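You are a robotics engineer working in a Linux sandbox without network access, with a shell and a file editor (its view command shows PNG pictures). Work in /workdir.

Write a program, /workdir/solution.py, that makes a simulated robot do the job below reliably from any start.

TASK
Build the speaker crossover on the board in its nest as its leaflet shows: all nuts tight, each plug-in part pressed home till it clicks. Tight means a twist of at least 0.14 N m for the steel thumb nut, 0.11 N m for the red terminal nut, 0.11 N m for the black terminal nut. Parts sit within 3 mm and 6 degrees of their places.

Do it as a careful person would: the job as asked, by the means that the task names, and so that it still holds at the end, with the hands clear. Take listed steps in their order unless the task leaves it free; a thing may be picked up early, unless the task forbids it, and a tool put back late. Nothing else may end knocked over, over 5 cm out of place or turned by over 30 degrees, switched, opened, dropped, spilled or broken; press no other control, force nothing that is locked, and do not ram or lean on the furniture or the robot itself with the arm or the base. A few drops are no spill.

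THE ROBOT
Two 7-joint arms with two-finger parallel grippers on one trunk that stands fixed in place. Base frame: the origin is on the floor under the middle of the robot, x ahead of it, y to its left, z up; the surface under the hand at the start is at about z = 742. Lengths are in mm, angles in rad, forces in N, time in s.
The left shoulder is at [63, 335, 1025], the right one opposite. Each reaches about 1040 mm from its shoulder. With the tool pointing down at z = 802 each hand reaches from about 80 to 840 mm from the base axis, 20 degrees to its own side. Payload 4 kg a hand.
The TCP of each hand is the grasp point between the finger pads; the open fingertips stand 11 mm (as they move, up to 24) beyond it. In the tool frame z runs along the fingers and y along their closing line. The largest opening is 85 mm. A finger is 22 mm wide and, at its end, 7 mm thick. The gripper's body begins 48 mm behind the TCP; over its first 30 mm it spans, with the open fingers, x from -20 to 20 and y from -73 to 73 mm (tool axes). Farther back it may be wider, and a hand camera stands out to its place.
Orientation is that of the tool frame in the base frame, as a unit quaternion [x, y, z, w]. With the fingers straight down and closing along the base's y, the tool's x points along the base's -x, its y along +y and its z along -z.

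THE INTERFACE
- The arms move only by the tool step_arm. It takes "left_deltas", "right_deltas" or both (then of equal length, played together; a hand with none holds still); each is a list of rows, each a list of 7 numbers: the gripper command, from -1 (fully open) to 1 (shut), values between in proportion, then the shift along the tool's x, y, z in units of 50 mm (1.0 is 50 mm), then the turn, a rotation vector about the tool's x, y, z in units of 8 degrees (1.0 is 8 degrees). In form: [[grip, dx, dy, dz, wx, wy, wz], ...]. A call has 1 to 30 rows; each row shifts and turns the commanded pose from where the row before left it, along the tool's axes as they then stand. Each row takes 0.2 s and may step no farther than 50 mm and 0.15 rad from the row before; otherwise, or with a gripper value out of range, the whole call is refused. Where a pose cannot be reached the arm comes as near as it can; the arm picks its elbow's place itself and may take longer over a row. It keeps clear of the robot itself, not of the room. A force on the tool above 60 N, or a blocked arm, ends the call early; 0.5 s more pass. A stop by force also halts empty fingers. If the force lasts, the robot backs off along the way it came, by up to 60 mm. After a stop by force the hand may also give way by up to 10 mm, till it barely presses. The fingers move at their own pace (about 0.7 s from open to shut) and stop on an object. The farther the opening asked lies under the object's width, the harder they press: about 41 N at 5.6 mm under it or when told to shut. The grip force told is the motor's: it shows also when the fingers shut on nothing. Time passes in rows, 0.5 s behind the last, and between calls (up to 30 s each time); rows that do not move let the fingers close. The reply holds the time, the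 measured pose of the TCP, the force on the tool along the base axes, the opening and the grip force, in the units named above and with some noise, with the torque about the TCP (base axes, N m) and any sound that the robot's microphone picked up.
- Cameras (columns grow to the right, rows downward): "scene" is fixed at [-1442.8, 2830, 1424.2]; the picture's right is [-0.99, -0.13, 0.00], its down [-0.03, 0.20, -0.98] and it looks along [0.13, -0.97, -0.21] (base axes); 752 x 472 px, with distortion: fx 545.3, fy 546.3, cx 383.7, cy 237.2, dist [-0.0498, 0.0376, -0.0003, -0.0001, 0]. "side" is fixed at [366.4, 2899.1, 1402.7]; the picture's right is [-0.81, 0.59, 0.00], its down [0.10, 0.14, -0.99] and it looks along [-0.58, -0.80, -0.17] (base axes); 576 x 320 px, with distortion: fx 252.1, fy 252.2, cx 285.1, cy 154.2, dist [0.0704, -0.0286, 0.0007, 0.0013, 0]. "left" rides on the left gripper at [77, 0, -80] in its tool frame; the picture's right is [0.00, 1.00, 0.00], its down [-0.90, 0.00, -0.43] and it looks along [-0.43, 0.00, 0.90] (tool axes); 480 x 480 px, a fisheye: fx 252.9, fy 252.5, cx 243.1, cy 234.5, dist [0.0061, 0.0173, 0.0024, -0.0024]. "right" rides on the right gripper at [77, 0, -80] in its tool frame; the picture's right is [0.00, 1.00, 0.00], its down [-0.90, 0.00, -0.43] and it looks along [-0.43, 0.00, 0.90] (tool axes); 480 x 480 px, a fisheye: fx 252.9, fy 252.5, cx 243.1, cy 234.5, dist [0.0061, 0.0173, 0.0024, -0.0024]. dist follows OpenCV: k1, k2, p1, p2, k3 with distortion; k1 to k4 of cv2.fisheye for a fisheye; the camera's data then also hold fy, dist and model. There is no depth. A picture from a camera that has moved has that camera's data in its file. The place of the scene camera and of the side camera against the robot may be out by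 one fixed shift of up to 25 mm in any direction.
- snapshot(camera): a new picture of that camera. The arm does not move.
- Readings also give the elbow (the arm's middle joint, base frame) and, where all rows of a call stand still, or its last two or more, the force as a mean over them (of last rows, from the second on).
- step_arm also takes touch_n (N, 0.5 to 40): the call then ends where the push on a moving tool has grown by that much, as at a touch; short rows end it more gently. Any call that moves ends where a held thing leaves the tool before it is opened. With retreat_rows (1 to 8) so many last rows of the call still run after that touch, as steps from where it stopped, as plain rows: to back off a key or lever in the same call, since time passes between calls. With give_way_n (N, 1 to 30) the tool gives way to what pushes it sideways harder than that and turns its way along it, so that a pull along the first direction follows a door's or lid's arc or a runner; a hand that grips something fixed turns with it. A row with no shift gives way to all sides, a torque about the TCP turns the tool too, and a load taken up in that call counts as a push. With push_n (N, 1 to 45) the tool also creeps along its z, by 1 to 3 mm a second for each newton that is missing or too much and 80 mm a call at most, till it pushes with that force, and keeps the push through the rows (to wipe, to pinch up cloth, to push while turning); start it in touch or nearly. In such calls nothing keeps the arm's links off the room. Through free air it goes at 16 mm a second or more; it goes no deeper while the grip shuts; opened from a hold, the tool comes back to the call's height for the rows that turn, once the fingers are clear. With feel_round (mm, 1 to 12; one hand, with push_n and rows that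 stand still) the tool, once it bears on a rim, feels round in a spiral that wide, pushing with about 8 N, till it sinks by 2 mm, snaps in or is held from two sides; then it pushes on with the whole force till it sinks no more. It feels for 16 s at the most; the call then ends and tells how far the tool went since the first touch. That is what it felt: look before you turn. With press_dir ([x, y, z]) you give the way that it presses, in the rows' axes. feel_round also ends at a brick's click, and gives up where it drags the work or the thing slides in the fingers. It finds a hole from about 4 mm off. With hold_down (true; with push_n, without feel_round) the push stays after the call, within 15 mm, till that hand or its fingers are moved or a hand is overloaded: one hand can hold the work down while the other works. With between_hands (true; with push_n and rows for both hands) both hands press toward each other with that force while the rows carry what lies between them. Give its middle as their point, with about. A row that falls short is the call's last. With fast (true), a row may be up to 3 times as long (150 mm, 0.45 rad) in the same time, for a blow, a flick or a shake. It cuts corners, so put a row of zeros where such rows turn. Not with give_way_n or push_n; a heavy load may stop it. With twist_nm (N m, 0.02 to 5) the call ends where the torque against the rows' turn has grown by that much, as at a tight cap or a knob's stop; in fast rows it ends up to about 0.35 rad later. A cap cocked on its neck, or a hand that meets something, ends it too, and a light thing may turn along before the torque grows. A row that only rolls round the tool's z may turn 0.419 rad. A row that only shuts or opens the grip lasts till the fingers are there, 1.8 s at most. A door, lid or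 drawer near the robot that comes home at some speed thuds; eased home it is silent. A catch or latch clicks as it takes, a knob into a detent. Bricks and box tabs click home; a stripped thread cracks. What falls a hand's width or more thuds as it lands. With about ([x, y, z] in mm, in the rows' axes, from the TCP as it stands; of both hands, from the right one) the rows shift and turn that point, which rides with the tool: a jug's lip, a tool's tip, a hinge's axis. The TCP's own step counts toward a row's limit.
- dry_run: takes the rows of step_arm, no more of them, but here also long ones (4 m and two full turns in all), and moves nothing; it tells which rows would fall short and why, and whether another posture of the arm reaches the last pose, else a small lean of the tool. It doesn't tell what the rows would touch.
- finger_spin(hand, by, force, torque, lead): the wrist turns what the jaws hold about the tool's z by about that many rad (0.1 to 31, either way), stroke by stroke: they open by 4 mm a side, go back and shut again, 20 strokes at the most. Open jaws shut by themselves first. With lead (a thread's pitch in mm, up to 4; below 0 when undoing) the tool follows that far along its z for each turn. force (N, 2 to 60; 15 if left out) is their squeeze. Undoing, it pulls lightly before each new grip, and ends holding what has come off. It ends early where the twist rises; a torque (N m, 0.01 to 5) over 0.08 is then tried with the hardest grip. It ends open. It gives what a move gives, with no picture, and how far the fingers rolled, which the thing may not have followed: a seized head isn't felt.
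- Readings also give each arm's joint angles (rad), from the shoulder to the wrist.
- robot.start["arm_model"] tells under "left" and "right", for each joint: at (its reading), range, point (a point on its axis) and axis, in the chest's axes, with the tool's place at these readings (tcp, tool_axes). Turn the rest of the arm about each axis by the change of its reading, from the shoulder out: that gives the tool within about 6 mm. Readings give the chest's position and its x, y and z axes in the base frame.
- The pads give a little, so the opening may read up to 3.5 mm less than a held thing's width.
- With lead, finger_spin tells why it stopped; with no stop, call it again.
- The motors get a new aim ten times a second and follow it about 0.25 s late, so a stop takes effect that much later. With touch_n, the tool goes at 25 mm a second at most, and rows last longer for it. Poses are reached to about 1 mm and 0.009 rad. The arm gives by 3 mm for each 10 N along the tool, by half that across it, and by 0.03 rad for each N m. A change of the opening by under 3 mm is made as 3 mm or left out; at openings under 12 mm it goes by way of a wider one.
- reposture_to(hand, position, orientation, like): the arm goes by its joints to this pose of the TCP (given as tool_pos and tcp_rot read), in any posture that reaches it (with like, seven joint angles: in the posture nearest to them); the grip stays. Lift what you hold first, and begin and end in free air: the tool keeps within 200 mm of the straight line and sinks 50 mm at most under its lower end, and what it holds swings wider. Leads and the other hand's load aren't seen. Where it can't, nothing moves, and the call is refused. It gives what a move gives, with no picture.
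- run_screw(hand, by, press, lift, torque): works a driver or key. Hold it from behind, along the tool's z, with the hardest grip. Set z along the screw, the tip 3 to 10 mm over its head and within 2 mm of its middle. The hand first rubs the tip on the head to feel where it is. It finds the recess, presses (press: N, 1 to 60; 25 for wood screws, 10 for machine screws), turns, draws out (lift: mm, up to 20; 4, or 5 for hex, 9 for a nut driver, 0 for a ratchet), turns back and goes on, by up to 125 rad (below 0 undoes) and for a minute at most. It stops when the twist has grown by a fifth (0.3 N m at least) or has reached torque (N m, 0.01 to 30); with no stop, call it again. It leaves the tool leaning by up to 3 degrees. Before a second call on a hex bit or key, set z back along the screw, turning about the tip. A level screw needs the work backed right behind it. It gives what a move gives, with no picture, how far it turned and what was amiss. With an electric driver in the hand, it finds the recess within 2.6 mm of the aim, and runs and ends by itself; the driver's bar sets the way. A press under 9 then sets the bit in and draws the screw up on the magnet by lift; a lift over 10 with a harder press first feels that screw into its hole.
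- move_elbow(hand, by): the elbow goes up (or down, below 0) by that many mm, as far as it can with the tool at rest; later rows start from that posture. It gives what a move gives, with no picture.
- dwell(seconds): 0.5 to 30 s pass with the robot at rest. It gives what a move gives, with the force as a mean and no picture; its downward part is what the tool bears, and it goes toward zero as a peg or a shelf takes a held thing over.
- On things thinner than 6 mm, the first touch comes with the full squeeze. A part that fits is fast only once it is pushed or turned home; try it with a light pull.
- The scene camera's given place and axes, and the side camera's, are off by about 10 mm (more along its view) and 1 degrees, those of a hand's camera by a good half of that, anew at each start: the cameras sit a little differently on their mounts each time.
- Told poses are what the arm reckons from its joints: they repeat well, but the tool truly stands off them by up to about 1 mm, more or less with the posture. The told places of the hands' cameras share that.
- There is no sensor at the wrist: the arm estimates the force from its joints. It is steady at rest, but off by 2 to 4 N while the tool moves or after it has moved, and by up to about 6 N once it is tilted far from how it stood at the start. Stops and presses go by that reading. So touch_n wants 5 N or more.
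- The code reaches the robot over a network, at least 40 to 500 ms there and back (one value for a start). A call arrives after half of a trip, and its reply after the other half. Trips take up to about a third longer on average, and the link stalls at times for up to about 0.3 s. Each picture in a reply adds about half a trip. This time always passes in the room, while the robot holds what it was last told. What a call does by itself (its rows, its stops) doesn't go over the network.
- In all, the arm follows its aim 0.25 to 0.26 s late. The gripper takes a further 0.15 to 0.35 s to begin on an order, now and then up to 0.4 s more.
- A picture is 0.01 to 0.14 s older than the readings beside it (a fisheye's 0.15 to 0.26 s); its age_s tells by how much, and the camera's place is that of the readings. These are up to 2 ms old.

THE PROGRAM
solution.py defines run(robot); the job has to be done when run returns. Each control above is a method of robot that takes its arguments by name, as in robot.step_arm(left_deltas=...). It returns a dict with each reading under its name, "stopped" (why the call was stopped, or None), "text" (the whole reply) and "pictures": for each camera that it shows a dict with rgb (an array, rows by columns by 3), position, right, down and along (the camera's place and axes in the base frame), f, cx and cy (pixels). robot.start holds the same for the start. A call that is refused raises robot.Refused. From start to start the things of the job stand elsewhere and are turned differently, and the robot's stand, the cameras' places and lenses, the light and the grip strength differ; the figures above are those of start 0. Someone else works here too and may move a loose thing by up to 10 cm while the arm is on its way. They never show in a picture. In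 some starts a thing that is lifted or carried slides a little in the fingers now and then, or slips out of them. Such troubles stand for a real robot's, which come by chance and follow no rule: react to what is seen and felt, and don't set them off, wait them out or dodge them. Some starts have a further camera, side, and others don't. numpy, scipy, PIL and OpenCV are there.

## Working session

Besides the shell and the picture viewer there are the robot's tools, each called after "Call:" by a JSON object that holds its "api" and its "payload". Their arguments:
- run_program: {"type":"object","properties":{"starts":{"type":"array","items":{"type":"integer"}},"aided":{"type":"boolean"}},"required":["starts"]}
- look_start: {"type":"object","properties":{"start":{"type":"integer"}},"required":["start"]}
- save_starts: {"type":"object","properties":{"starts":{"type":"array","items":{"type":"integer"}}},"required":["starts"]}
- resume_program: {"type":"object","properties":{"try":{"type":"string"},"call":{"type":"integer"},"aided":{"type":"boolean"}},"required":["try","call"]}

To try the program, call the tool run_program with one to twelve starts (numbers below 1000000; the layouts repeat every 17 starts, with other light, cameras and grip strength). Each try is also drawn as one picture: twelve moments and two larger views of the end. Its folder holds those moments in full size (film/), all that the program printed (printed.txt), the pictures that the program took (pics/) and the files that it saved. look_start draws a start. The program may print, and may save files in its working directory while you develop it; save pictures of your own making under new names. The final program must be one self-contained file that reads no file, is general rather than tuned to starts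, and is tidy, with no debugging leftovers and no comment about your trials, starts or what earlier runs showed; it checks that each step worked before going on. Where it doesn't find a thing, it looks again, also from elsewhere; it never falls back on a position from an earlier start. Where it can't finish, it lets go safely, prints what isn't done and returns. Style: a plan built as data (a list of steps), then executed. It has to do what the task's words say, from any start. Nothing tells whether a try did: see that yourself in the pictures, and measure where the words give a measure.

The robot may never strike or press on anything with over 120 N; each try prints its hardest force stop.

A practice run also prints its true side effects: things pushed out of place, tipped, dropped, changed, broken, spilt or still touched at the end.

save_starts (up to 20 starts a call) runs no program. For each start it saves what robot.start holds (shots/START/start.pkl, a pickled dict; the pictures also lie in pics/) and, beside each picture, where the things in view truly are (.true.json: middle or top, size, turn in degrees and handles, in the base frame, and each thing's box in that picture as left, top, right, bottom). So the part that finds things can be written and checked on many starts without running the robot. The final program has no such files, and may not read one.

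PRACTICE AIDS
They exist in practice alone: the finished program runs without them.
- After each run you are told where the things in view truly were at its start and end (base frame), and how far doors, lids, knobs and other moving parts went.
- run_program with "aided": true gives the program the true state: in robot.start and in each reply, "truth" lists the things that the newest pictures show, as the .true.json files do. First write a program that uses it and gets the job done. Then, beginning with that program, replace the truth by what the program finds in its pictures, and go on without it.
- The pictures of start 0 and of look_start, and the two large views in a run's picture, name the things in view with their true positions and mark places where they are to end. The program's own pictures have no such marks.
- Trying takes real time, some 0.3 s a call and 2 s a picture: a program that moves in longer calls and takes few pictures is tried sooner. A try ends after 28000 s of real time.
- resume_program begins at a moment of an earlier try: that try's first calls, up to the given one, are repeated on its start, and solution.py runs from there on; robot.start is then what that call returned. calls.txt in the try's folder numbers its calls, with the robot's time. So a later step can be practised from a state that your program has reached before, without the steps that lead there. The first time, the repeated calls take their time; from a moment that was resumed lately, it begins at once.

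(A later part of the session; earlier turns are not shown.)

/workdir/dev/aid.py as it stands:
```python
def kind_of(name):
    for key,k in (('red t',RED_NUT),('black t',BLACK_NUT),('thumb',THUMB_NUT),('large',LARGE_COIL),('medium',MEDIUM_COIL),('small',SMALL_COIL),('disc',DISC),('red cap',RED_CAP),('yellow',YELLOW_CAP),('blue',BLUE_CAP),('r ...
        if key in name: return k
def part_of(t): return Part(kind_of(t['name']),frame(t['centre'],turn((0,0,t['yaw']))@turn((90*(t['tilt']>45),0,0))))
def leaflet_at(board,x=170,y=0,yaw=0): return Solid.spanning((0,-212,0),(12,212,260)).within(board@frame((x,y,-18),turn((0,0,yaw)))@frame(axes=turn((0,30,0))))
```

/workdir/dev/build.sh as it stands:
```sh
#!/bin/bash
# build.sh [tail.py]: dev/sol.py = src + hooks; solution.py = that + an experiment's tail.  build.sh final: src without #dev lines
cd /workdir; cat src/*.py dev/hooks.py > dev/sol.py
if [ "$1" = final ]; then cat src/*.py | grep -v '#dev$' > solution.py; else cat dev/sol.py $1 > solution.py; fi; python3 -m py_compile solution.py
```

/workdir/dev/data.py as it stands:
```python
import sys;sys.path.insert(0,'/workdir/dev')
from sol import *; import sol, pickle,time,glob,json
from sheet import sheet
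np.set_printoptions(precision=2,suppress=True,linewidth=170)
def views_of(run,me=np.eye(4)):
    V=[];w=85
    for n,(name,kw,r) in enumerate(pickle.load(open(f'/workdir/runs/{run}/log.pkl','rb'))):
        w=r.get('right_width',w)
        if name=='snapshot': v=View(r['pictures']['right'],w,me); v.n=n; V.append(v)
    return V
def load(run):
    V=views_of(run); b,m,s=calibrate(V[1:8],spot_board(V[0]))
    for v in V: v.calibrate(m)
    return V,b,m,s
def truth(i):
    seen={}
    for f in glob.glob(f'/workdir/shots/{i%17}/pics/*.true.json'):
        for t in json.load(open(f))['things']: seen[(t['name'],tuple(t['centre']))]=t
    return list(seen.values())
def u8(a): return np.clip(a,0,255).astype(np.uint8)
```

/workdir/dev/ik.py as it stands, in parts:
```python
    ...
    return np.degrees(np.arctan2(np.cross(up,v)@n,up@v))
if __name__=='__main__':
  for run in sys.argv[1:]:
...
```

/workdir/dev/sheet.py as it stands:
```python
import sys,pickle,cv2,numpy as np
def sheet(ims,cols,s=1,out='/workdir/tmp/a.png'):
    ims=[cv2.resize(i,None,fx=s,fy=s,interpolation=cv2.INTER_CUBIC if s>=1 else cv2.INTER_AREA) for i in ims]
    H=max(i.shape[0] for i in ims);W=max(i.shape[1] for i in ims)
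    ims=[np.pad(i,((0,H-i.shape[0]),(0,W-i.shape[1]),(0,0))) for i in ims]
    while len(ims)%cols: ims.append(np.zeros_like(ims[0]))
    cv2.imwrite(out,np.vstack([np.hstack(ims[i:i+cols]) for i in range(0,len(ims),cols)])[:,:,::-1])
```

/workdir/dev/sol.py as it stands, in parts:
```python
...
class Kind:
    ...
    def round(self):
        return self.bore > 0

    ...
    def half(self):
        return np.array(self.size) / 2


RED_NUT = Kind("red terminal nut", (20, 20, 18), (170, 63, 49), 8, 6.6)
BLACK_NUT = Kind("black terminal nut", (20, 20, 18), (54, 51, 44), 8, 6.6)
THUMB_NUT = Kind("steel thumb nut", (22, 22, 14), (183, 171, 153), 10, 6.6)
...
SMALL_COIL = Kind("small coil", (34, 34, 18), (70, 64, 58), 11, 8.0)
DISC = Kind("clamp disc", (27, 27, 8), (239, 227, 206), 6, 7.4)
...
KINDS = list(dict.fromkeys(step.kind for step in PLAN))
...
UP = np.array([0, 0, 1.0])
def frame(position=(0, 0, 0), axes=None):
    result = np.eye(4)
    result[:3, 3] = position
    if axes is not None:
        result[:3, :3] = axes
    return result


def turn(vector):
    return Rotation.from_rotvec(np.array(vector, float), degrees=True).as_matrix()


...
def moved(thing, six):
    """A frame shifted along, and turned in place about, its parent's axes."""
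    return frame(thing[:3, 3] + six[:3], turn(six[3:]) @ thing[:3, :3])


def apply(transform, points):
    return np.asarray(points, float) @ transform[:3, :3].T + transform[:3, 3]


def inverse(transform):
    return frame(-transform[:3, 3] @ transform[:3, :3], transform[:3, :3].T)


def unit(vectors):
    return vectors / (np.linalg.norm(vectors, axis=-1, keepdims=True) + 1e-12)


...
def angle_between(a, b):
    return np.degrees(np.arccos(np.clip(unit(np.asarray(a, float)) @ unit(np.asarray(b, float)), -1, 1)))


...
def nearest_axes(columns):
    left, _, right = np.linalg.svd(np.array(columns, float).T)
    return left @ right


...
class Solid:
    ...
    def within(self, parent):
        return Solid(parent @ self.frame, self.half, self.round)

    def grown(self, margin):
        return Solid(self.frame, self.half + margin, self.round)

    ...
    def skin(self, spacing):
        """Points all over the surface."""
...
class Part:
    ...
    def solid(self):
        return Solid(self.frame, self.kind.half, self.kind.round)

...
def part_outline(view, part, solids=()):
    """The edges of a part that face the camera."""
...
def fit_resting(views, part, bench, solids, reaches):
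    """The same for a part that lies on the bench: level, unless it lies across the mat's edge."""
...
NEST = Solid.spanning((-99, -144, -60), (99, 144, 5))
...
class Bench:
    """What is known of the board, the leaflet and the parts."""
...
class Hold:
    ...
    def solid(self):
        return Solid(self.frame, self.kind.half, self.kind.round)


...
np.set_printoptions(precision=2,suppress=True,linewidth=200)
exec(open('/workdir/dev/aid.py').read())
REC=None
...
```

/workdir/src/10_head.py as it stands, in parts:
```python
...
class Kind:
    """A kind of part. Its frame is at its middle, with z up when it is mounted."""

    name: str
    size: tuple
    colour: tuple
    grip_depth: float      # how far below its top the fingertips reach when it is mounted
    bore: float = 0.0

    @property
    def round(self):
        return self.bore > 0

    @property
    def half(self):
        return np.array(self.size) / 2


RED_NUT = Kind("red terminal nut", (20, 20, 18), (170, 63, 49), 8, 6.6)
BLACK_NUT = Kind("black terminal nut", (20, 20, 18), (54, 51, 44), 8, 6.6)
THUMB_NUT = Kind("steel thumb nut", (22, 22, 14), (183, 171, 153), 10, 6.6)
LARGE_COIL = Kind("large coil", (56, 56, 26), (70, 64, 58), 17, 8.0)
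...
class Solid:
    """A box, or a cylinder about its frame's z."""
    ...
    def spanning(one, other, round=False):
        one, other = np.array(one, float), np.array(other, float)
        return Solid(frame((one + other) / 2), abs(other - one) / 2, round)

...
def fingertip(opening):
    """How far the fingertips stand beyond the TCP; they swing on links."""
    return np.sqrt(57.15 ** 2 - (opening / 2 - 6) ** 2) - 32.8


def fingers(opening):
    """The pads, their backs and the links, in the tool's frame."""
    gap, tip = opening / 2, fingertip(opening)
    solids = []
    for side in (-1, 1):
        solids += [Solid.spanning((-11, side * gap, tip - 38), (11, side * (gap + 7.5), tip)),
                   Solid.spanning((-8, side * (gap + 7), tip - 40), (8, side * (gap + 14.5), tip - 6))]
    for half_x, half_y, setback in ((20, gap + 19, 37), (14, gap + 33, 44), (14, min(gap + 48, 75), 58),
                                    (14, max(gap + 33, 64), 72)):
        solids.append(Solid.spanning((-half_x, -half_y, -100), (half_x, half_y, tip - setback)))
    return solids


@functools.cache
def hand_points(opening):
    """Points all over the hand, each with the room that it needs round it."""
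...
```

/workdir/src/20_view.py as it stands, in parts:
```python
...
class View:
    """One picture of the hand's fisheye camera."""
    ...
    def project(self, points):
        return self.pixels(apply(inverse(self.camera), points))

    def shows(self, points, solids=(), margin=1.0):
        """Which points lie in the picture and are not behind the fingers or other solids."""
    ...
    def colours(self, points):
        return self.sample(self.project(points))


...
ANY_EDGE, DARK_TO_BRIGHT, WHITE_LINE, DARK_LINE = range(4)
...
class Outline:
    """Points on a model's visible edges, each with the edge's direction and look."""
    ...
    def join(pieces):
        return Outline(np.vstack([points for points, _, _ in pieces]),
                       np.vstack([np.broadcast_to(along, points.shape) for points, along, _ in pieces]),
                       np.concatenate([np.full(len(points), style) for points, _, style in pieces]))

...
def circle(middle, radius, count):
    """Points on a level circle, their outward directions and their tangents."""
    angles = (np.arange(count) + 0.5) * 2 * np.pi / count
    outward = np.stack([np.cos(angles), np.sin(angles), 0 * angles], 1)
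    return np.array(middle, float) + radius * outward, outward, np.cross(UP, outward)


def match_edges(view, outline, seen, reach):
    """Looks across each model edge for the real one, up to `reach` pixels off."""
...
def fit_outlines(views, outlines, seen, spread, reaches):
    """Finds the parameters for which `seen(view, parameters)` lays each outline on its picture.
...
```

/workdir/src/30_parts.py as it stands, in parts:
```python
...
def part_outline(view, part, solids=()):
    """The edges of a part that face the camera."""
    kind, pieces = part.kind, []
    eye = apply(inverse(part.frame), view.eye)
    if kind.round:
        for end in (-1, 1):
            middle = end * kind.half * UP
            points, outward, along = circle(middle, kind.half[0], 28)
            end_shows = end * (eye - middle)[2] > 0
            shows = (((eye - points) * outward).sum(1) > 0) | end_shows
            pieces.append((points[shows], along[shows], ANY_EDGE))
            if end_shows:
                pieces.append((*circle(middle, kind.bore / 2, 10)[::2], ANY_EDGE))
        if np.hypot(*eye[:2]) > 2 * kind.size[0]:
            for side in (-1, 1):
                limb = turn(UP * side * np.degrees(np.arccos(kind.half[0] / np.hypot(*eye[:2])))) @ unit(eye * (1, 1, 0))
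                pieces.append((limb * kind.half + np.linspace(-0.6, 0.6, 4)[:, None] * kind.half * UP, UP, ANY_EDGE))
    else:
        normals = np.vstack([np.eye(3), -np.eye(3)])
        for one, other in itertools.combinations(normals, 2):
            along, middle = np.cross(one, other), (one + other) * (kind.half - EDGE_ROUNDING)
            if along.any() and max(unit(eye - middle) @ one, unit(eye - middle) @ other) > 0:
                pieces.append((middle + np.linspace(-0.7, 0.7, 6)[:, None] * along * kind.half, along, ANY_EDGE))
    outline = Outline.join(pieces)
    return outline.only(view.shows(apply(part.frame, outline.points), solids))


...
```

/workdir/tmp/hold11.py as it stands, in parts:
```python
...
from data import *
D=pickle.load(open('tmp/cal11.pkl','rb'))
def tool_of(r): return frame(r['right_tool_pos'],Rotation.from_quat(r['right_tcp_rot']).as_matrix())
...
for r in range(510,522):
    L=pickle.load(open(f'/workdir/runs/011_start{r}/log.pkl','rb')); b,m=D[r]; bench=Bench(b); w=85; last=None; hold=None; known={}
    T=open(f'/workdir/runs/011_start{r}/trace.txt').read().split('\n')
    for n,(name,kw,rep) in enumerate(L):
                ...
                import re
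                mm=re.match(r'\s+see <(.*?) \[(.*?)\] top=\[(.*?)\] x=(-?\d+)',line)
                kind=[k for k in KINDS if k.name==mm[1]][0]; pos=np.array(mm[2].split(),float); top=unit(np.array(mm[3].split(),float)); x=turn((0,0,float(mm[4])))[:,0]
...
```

View /workdir/tmp/a.png

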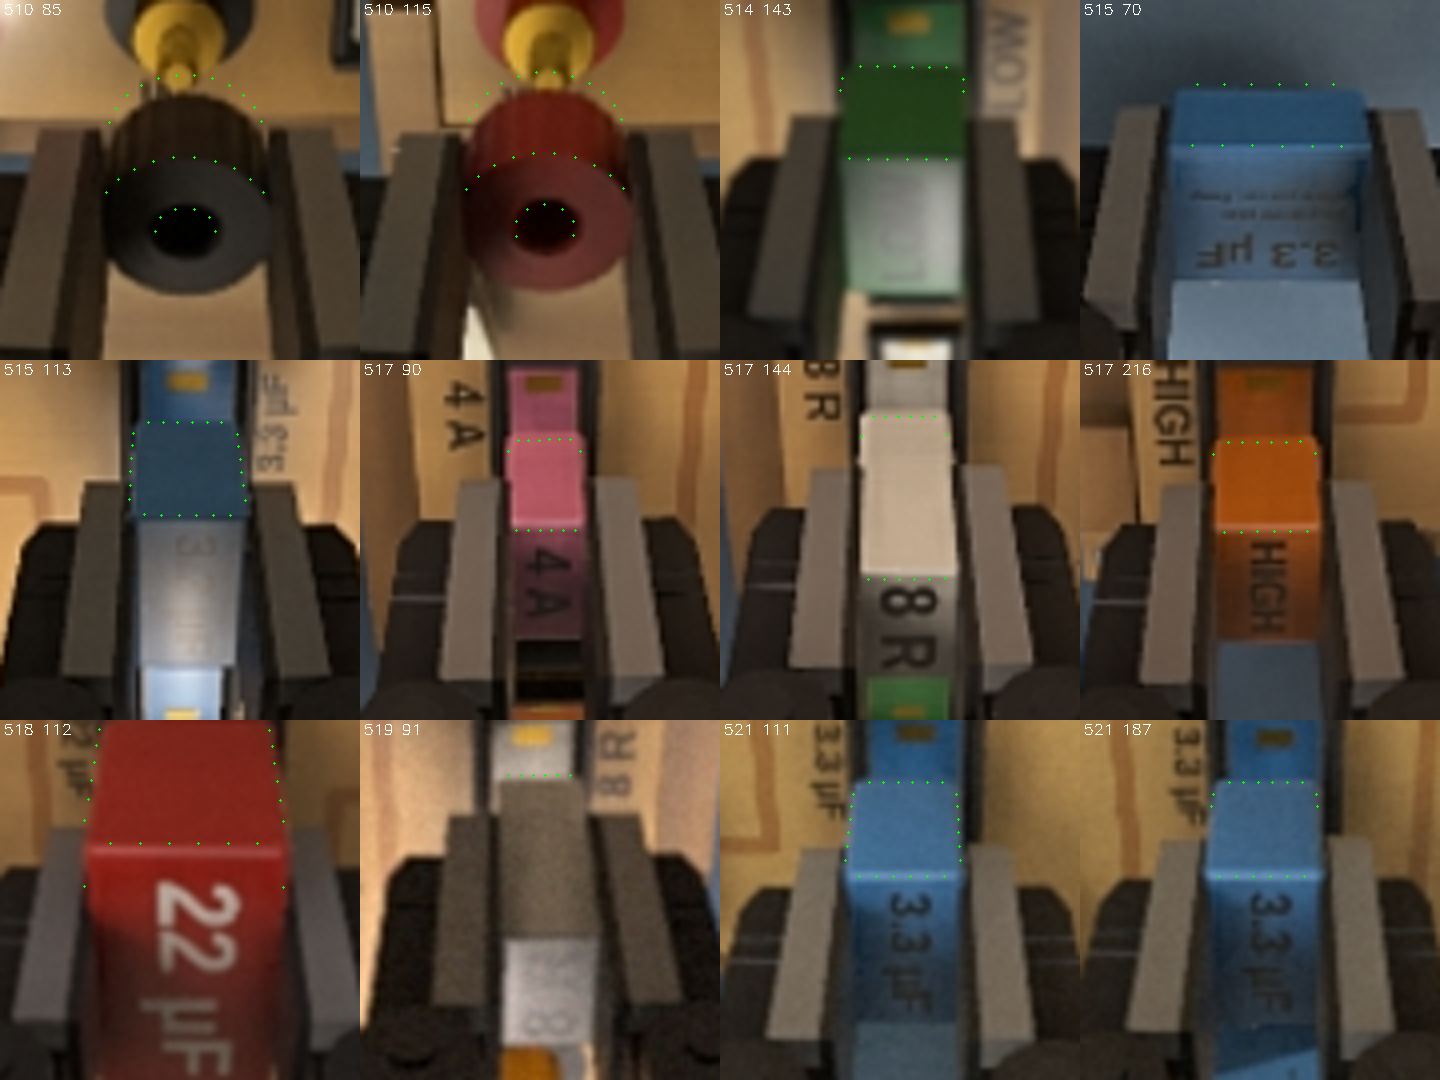

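```bash
cd /workdir && cat > tmp/nutv.py <<'E'
import sys;sys.path.insert(0,'/workdir/dev')
from data import *
exec(open('dev/aid.py').read())
D=pickle.load(open('tmp/cal11.pkl','rb'))
rows={RED_NUT:[],THUMB_NUT:[],DISC:[],SMALL_COIL:[]}
for r in (510,511,512,517,518,521):
    b,m=D[r]; V=views_of(f'011_start{r}',m)
    for t in truth(r):
        k=kind_of(t['name'])
        if k not in rows: continue
        p=part_of(t)
        for v in V:
            d=v.eye-p.frame[:3,3]; el=angle_between(d,UP); dist=np.linalg.norm(d)
            if el>48 and v.shows(p.solid.skin(100)).all() and v.opening>60: rows[k].append((dist,el,r,v,p,b))
ims=[]
for k,l in rows.items():
    l.sort(key=lambda x:x[0]-2*x[1])
    for dist,el,r,v,p,b in l[:6]:
        z=unit(p.frame[:3,3]-v.eye); x=unit(np.cross(z,UP)); y=np.cross(z,x); g=np.linspace(-1,1,240)*k.size[0]
        im=u8(v.colours(p.frame[:3,3]+g[None,:,None]*x+g[:,None,None]*y))
        o=part_outline(v,p); P=apply(p.frame,o.points)-v.eye; P=P/(P@z)[:,None]*dist
        for q in P: cv2.circle(im,(int(120+q@x/k.size[0]*120),int(120+q@y/k.size[0]*120)),1,(0,255,0),-1)
        cv2.putText(im,f'{r} {dist:.0f} {el:.0f}',(3,14),0,.5,(255,255,255)); ims.append(im)
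sheet(ims,6)
E
python3 tmp/nutv.py
```

```text
(no output)
```

View /workdir/tmp/a.png

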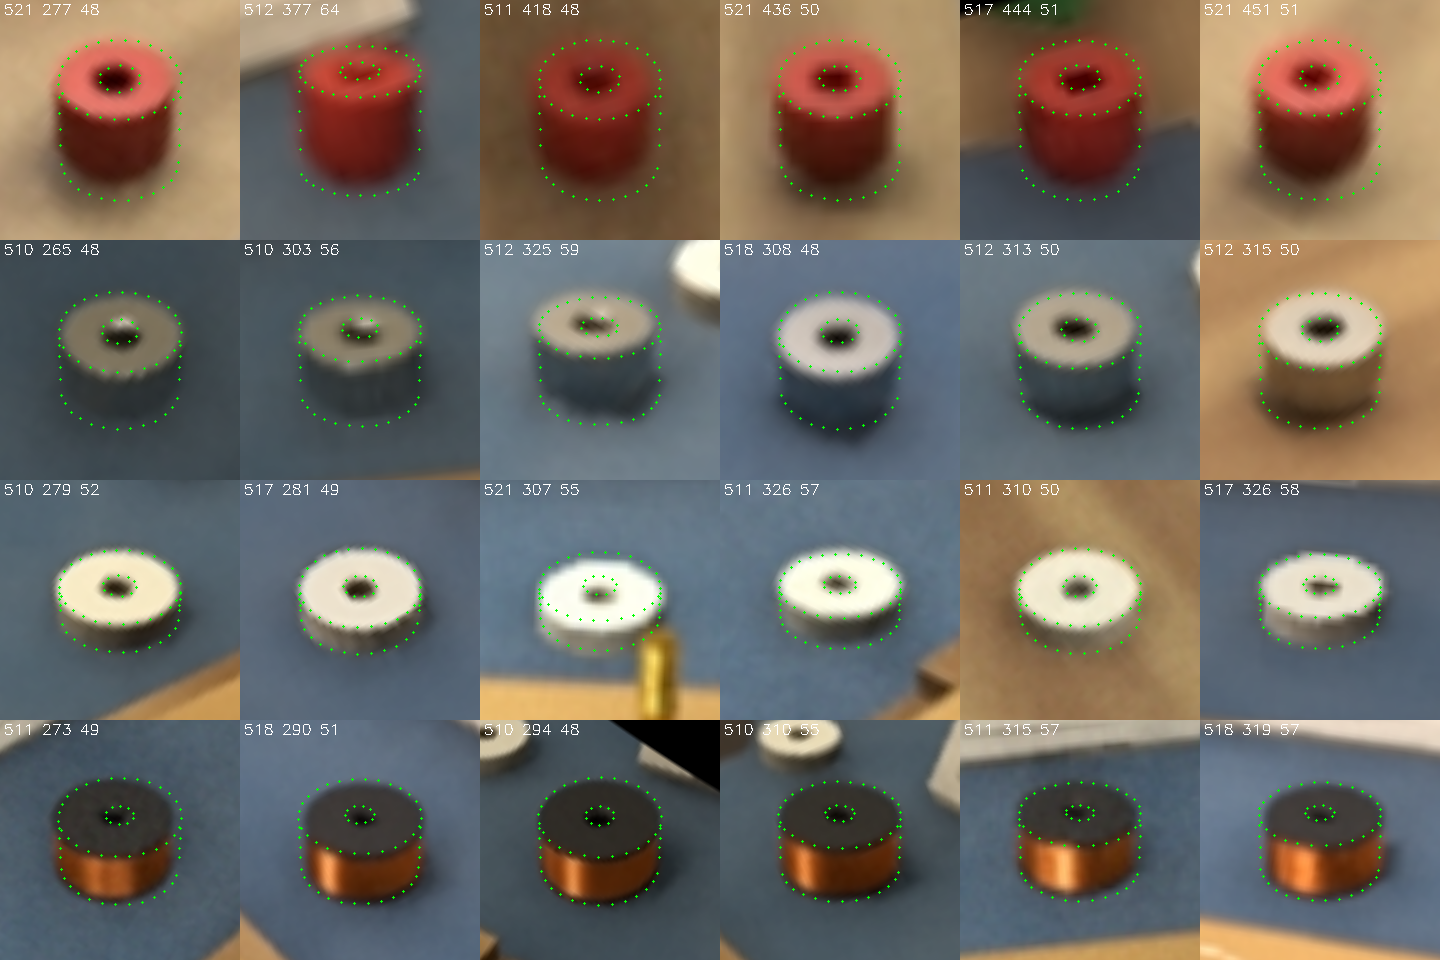

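```bash
cd /workdir && cat > tmp/rimfit.py <<'E'
import sys;sys.path.insert(0,'/workdir/dev')
from data import *
exec(open('dev/aid.py').read())
D=pickle.load(open('tmp/cal11.pkl','rb'))
R={}
for r in range(510,522):
    b,m=D[r]; V=views_of(f'011_start{r}',m)[:17]
    for t in truth(r):
        k=kind_of(t['name'])
        if k is None or not k.round: continue
        p=part_of(t)
        for v in V:
            d=v.eye-p.frame[:3,3]; el=angle_between(d,UP); dist=np.linalg.norm(d)
            if el<25 or dist>340 or not v.shows(p.solid.skin(100),[NEST.within(b).grown(3)]).all(): continue
            # top rim only -> position
            pts,out,al=circle(k.half*UP,k.half[0],28); o=Outline.join([(pts,al,ANY_EDGE)])
            c,s=fit_outlines([v],[o],lambda v,c: inverse(v.camera)@moved(p.frame,np.r_[c,0,0,0,0]),(1,1),(3,2))
            if s<.7: continue
            f=moved(p.frame,np.r_[c,0,0,0,0]); e=unit(apply(inverse(f),v.eye)*(1,1,0))
            # profile down the near side
            zs=np.arange(-4,12,.25); P=[]
            for a in (-25,-12,0,12,25):
                P.append(v.colours(apply(f,(turn((0,0,a))@e)*k.half[0]+(zs-k.half[2])[:,None]*UP)))
            P=np.sqrt(np.mean(P,0)+4); g=np.linalg.norm(np.gradient(P,axis=0),axis=1)
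            n=int(np.searchsorted(zs,min(8,k.size[2]-3)))
            R.setdefault(k.name,[]).append((el,zs[g[:n].argmax()],g[:n].max()))
for k,l in R.items():
    l=np.array(l); l=l[l[:,2]>np.percentile(l[:,2],30)]
    print(k,len(l),[(lo,np.percentile(l[(l[:,0]>=lo)&(l[:,0]<lo+8),1],[25,50,75]).round(1).tolist()) for lo in (25,33,41,49) if ((l[:,0]>=lo)&(l[:,0]<lo+8)).sum()>1])
E
python3 tmp/rimfit.py
```

```text
clamp disc 46 [(25, [4.6, 4.8, 4.8]), (33, [0.5, 0.6, 0.8]), (41, [-0.1, 0.5, 0.8]), (49, [0.4, 0.5, 0.9])]
medium coil 19 [(33, [0.8, 1.0, 1.2]), (41, [0.9, 1.1, 1.5]), (49, [1.0, 1.5, 1.5])]
small coil 26 [(33, [1.2, 1.8, 2.6]), (41, [1.1, 1.2, 1.8]), (49, [1.1, 1.4, 1.7])]
red terminal nut 14 [(33, [4.8, 4.8, 6.0]), (41, [4.5, 5.0, 5.0]), (49, [3.3, 3.4, 3.4])]
black terminal nut 25 [(33, [4.9, 5.2, 5.4]), (41, [4.4, 4.5, 5.0]), (49, [3.6, 3.8, 4.0])]
steel thumb nut 49 [(25, [5.2, 5.8, 6.2]), (33, [1.5, 1.5, 3.8]), (41, [-0.6, 0.5, 1.0]), (49, [-0.4, 0.0, 0.4])]
large coil 14 [(25, [1.5, 2.0, 2.4]), (33, [1.0, 1.2, 1.6]), (41, [1.4, 1.5, 1.9]), (49, [0.6, 0.8, 1.2])]
```

```bash
cd /workdir && cat > tmp/nutc.py <<'E'
import sys;sys.path.insert(0,'/workdir/dev')
from data import *
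import os
exec(open('dev/aid.py').read())
rows={THUMB_NUT:[],DISC:[],SMALL_COIL:[],BLACK_NUT:[]}
for d in sorted(glob.glob('runs/0[01][0189]_start*')):
    if not os.path.exists(d+'/log.pkl'): continue
    w=85; T=None
    for n,(name,kw,r) in enumerate(pickle.load(open(d+'/log.pkl','rb'))):
        w=r.get('right_width',w)
        if name!='snapshot' or 'right' not in r['pictures']: continue
        v=None
        for t in r.get('truth',[]):
            k=kind_of(t['name'])
            if k not in rows: continue
            p=part_of(t); dd=np.array(r['pictures']['right']['position'])-p.frame[:3,3]; dist=np.linalg.norm(dd)
            if dist<150:
                v=v or View(r['pictures']['right'],w,np.eye(4))
                c=v.project(p.frame[:3,3]).astype(int)
                if (c>45).all() and (c<435).all(): rows[k].append((dist-angle_between(dd,UP),d[5:],n,u8(v.rgb[c[1]-45:c[1]+45,c[0]-45:c[0]+45])))
ims=[]
for k,l in rows.items():
    l.sort(key=lambda x:x[0]); print(k.name,len(l))
    for _,d,n,im in (l[::max(1,len(l)//5)]+l)[:5]:
        im=cv2.resize(im,None,fx=3,fy=3,interpolation=cv2.INTER_CUBIC); cv2.putText(im,f'{d} {n}',(3,14),0,.5,(255,255,255)); ims.append(im)
sheet(ims,5)
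E
python3 tmp/nutc.py
```

```text
steel thumb nut 26
clamp disc 32
small coil 11
black terminal nut 34
```

View /workdir/tmp/a.png

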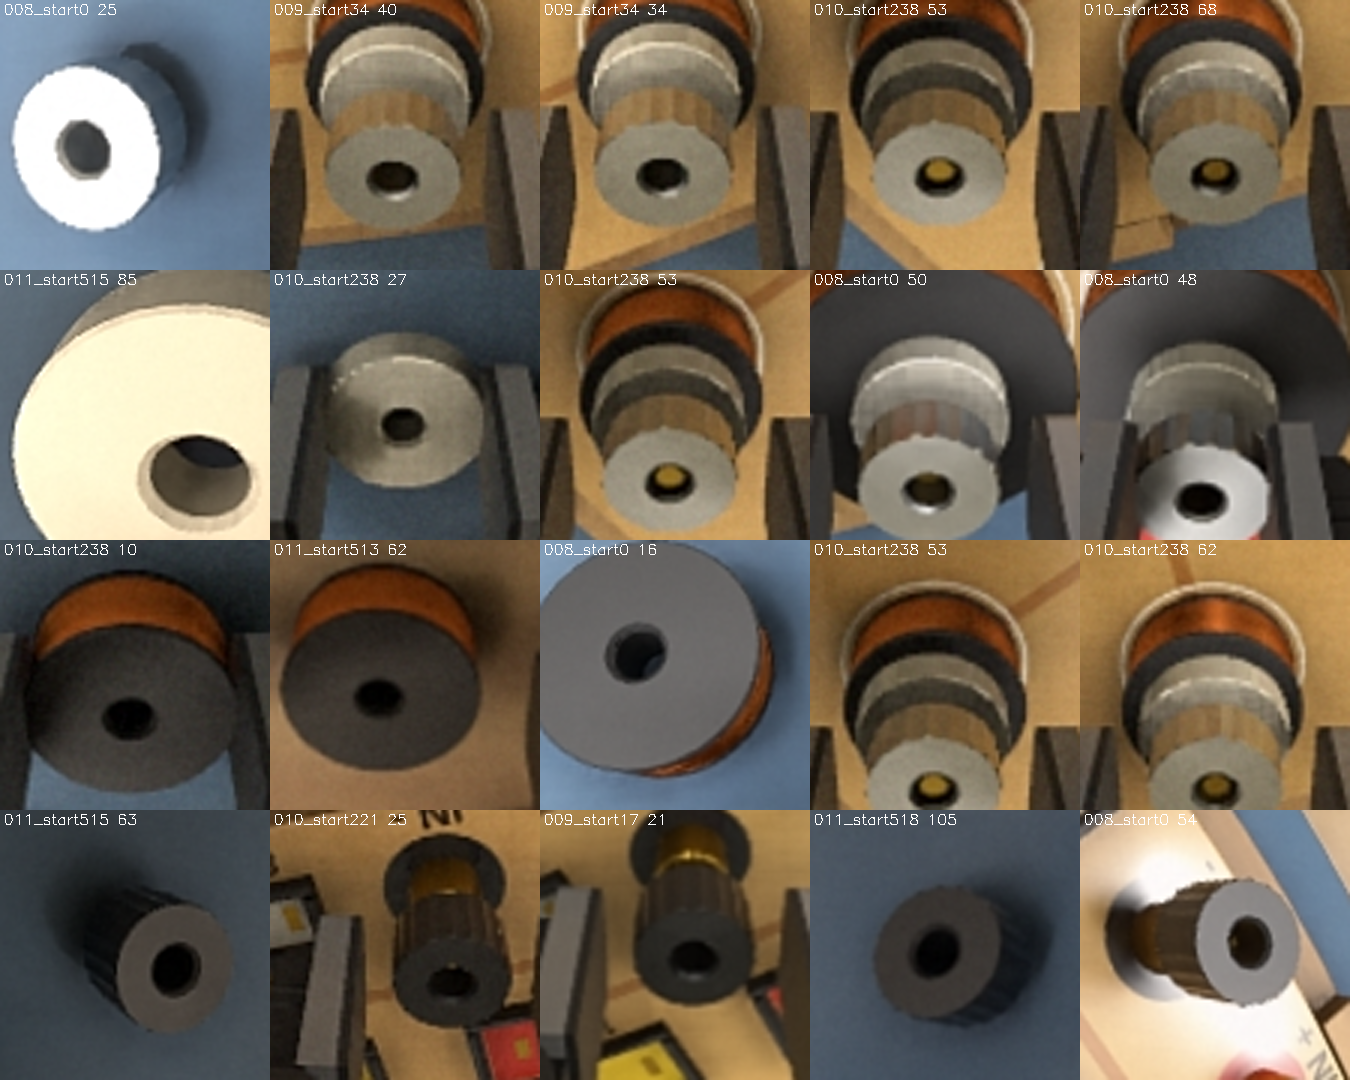

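```bash
cd /workdir && python3 - <<'E'
p='src/10_head.py'; s=open(p).read()
s=s.replace("""    bore: float = 0.0

""","""    bore: float = 0.0
    foot: float = 0.0      # height of the narrow foot under a nut's knurled body

""")
s=s.replace("(170, 63, 49), 8, 6.6)","(170, 63, 49), 8, 6.6, 4.5)").replace("(54, 51, 44), 8, 6.6)","(54, 51, 44), 8, 6.6, 4.5)").replace("(183, 171, 153), 10, 6.6)","(183, 171, 153), 9, 6.6, 3.5)")
old=s[s.index("def fingers(opening):"):s.index("@functools.cache\ndef hand_points")]
new='''def fingers(opening):
    """The pads, their backs and the links, in the tool's frame."""
    gap, tip = opening / 2, fingertip(opening)
    # Half the width, the inner and outer y, and how far behind the fingertip each box begins and ends.
    boxes = [(11, gap, gap + 7.5, 0, 38), (8, gap + 7, gap + 14.5, 6, 40), (20, gap, gap + 19, 37, 48),
             (18, 0.8 * gap, gap + 33, 44, 58), (20, 0.3 * gap, min(gap + 48, 75), 58, 72),
             (20, 0, max(gap + 33, 64), 72, 120)]
    return [Solid.spanning((-half, side * inner, tip - begin), (half, side * outer, tip - end))
            for half, inner, outer, begin, end in boxes for side in (-1, 1)]


'''
s=s.replace(old,new)
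open(p,'w').write(s)
p='src/30_parts.py'; s=open(p).read()
s=s.replace("""            middle = end * kind.half * UP
""","""            middle = max(end * kind.half[2], kind.foot - kind.half[2]) * UP
""").replace("""pieces.append((limb * kind.half + np.linspace(-0.6, 0.6, 4)[:, None] * kind.half * UP, UP, ANY_EDGE))""",
"""heights = np.linspace(kind.foot - 0.7 * kind.half[2], 0.7 * kind.half[2], 4)
                pieces.append((limb * kind.half + heights[:, None] * UP, UP, ANY_EDGE))""")
open(p,'w').write(s)
E
dev/build.sh dev/x_mech5.py; python3 tmp/hold11.py | cut -c1-80 | paste -s -d' ' | sed 's/ \(5[0-9][0-9] [a-z]\)/\n\1/g' | tr -s ' '; grep -h "lined up" runs/011*/trace.txt
```

```text
510 black terminal nut w 19.5 tilt 0 raw [-0.52 0.03 25.42] 0.71 #85 z834 [ 0.19 0.29 -0.04 0.62] 0.57 40 #88 z822 [0.52 0.3 0. 2.05] 0.57 40 #97 z814 [0. 0. 0. 0.] 0.0 2 #100 z864 [0. 0. 0. 0.] 0.0 2
510 red terminal nut w 20.1 tilt 0 raw [ 0.36 -0.04 25.73] 0.84 #115 z833 [ 0.38 0.31 -0.13 0.83] 0.74 42 #118 z823 [0.6 0.47 0.02 1.94] 0.69 42 #129 z818 [ 2.19 -0.01 0.01 -0.06] 1.0 4 #132 z864 [-1.31 0.01 0.06 -0.01] 0.75 4
511 large coil w 55.2 tilt 0 raw [ 0.18 0.25 15.98] 0.84
512 medium coil w 43.7 tilt 0 raw [ 0.39 -0.44 19.17] 0.78
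513 small coil w 33.6 tilt 0 raw [ 0.39 -0.06 20.59] 0.76
514 orange HIGH plug w 20.0 tilt -32 raw [-0.72 -0.37 25.03] 0.86 #70 z786 [ 0.31 0.02 -0. 1.13] 1.0 18
514 orange HIGH plug w 14.0 tilt 0 raw [ 0. -0.02 22.39] 0.87 #91 z813 [-0.4 0.23 0.02 -0.06] 0.9 20 #94 z802 [-0.05 0.19 -0.01 1.35] 1.0 20
514 green LOW plug w 23.9 tilt -38 raw [-0.59 -0.34 25.55] 0.98 #122 z787 [-0.14 0.12 -0. 0.13] 1.0 18
514 green LOW plug w 16.1 tilt 0 raw [-0.19 -0.01 21.99] 0.88 #143 z812 [ 0.21 0.17 -0.31 0.18] 0.59 22 #146 z801 [0.63 0.2 0.08 1.57] 0.82 22
515 blue capacitor w 24.8 tilt 0 raw [-0.24 -0.13 19.87] 0.98 #70 z790 [-0.01 0.13 -0. -0.67] 0.67 18
515 blue capacitor w 24.8 tilt -38 raw [ 1.22 -0.25 25.59] 0.86 #92 z790 [1.03 0.14 0.11 0.09] 1.0 20
515 blue capacitor w 13.9 tilt 0 raw [ 0.28 -0.21 22.48] 0.57 #113 z815 [-0.08 -0.04 0.23 2.44] 0.87 30
516 blue capacitor w 24.8 tilt -32 raw [-1.06 -0.29 25.91] 1.0 #69 z787 [ 0.15 -0. -0. 0.29] 1.0 18
516 blue capacitor w 14.0 tilt 0 raw [-0.23 0.49 22.65] 0.98 #90 z816 [0.59 0.02 0.22 2.94] 0.87 30
517 pink fuse w 20.0 tilt -32 raw [ 0.25 0.11 26.03] 0.9 #69 z787 [ 0.08 0.08 -0. 1.05] 0.94 18
517 pink fuse w 10.0 tilt 0 raw [-0.08 0.01 22.07] 0.55 #90 z814 [ 0.8 -0.14 -0.19 2.37] 0.95 20 #93 z803 [ 0.73 -0.12 -0.14 2.15] 0.95 20
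517 white resistor w 18.0 tilt -38 raw [ 5.41 -0.5 23.14] 1.0 #123 z790 [ 0.13 -0.12 0.1 0.14] 1.0 30
517 white resistor w 12.0 tilt 0 raw [ 1.24 0.15 18.47] 0.57 #144 z817 [ 0.1 0.17 -0.06 0.7 ] 0.65 20 #147 z806 [-0.04 0.05 -0.16 0.47] 0.85 20
517 orange HIGH plug w 20.0 tilt 0 raw [-0.13 -0.38 20.05] 0.95 #173 z789 [ 0.01 0.16 -0. -0.81] 0.78 18
517 orange HIGH plug w 20.0 tilt -32 raw [-0.86 0.12 24.34] 1.0 #195 z787 [ 0.41 -0.02 0. -0.25] 1.0 18
517 orange HIGH plug w 14.0 tilt 0 raw [ 0.02 0.11 22.37] 0.88 #216 z814 [0.61 0.14 0.2 3.02] 0.8 20 #219 z804 [0.45 0.07 0.11 2.57] 0.75 20
518 red capacitor w 30.1 tilt 15 raw [-0.14 -0.4 18.49] 0.83 #69 z790 [-0.56 0.68 0.58 1.07] 0.75 32
518 red capacitor w 40.0 tilt -38 raw [ 2.04 0.59 19.06] 0.86 #91 z787 [ 0.23 0.26 0.47 -0.27] 0.88 26
518 red capacitor w 22.0 tilt 0 raw [ 0.28 0.16 18.91] 0.76 #112 z816 [-0.63 -0.11 0.37 -0.86] 0.78 32 #115 z806 [-0.21 0.01 0.27 0.13] 0.88 32
518 yellow capacitor w 25.9 tilt 15 raw [-1.65 -0.02 20.1 ] 0.98 #145 z790 [-0.47 0.47 0.57 0.63] 1.0 30
518 yellow capacitor w 32.0 tilt -38 raw [ 1.29 0.33 22.15] 0.83 #166 z788 [0.53 0.23 0.46 2.47] 0.96 24
518 yellow capacitor w 18.0 tilt -1 raw [ 0. -0.36 20.31] 0.81 #187 z814 [-0.08 0.19 0.19 0.43] 0.93 30
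519 white resistor w 17.8 tilt -38 raw [ 4.85 -0.07 23.32] 0.93 #69 z788 [-0.09 -0.03 0.02 -0.62] 0.63 30
519 white resistor w 11.9 tilt 0 raw [-0.47 -0.75 18.48] 0.67 #91 z816 [-0.72 0.09 -0. 0.48] 0.65 17 #94 z807 [-0.01 -0.08 0. 2.77] 0.76 17
519 white resistor w 17.8 tilt 15 raw [-1.85 -0.22 22.72] 0.88 #121 z791 [-0.24 0.03 0.16 -2.6 ] 0.8 30
520 large coil w 56.0 tilt 0 raw [ 0.3 0.09 16.48] 0.75
521 blue capacitor w 24.8 tilt 0 raw [ 0.06 0.09 19.13] 0.98 #69 z788 [ 0.7 0.19 -0. 0.18] 0.72 18
521 blue capacitor w 24.8 tilt -32 raw [ 0.32 0.22 25.18] 0.98 #90 z786 [ 0.41 -0.02 0.35 0.44] 1.0 20
521 blue capacitor w 14.0 tilt 0 raw [ 0.22 0.4 22.51] 0.9 #111 z815 [0.62 0.13 0.09 3.51] 0.8 30 #114 z801 [ 0.95 -0.08 0.05 0.53] 0.6 30
521 blue capacitor w 24.8 tilt 15 raw [-1.62 -0.01 21.58] 0.83 #144 z789 [ 1.29 -0.12 0. -1.94] 0.78 18
521 blue capacitor w 24.8 tilt -38 raw [ 1.71 -0.04 24.62] 0.88 #166 z788 [ 0.49 0.04 -0.04 -0.38] 0.95 22
521 blue capacitor w 14.0 tilt 0 raw [-0.14 -0.15 21.96] 0.83 #187 z814 [-0.03 -0.01 0.13 2.5 ] 0.87 30 #190 z800 [-0.04 -0.04 0.08 2.64] 0.9 30
521 orange HIGH plug w 20.0 tilt 28 raw [-3.05 -0.12 23.32] 0.9 #221 z790 [ 1.22 -0.13 -0.04 0.78] 0.63 19
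   lined up [-0.08 -0.09 -0.24  0.11 -0.08 -0.23]
   lined up [ 0.54 -0.23 -0.37  0.11  0.16  0.12]
   lined up [-0.09  0.15 -0.07  0.08  0.41 -0.17]
   lined up [-0.5  -0.91 -0.29 -0.17 -0.11 -0.22]
   lined up [ 0.14  0.55 -0.58 -0.17  0.22 -0.28]
   lined up [ 0.47  0.36  0.61  0.24 -0.06  0.04]
   lined up [-0.37 -0.39  0.32  0.08 -0.05 -0.2 ]
   lined up [ 0.33  0.25 -0.06 -0.16  0.07  0.15]
   lined up [ 0.28 -0.19 -0.9   0.08 -0.24  0.22]
   lined up [ 0.33 -0.16 -1.89  0.08 -0.24  0.23]
```

```bash
cd /workdir && cat > tmp/botv.py <<'E'
import sys;sys.path.insert(0,'/workdir/dev')
from data import *
import re
D=pickle.load(open('tmp/cal11.pkl','rb'))
def overlay(v,p,label,solids=(),S=5,R=42):
    c=v.project(p.frame[:3,3]).astype(int); rgb=np.pad(v.rgb,((R,R),(R,R),(0,0)))
    im=cv2.resize(u8(rgb[c[1]:c[1]+2*R,c[0]:c[0]+2*R]),None,fx=S,fy=S,interpolation=cv2.INTER_CUBIC)
    o=part_outline(v,p,solids); P=lambda q: tuple(np.rint((q-c+R+.5)*S-.5).astype(int))
    for q in v.project(apply(p.frame,o.points)): cv2.circle(im,P(q),1,(0,255,0),-1)
    for q in match_edges(v,o,inverse(v.camera)@p.frame,2)[1]: cv2.circle(im,P(q),1,(255,0,255),-1)
    cv2.putText(im,label,(3,14),0,.5,(255,255,255)); return im
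def parse(line):
    mm=re.match(r'\s+see <(.*?) \[(.*?)\] top=\[(.*?)\] x=(-?\d+)',line)
    kind=[k for k in KINDS if k.name==mm[1]][0]; pos=np.array(mm[2].split(),float); top=unit(np.array(mm[3].split(),float)); x=turn((0,0,float(mm[4])))[:,0]
    return Part(kind,frame(pos,nearest_axes([x,np.cross(top,x),top])))
if __name__=='__main__':
  ims=[]
  for r in (515,517,519,521,518):
    b,m=D[r]; V={v.n:v for v in views_of(f'011_start{r}',m)}; T=open(f'runs/011_start{r}/trace.txt').read().split('\n'); bench=Bench(b)
    for i,l in enumerate(T):
        if l.startswith('   see') and 'touch_n\': 8' in T[i+1]:
            p=parse(l); v=V[int(T[i-1][1:].split()[0])]
            if p.turns_to_go==0:
                p,s=fit_resting([v],p,bench,[],(3,2)); ims.append(overlay(v,p,f'{r} {v.n} {s:.2f}'))
  sheet(ims[:9],3)
E
python3 tmp/botv.py
```

```text
(no output)
```

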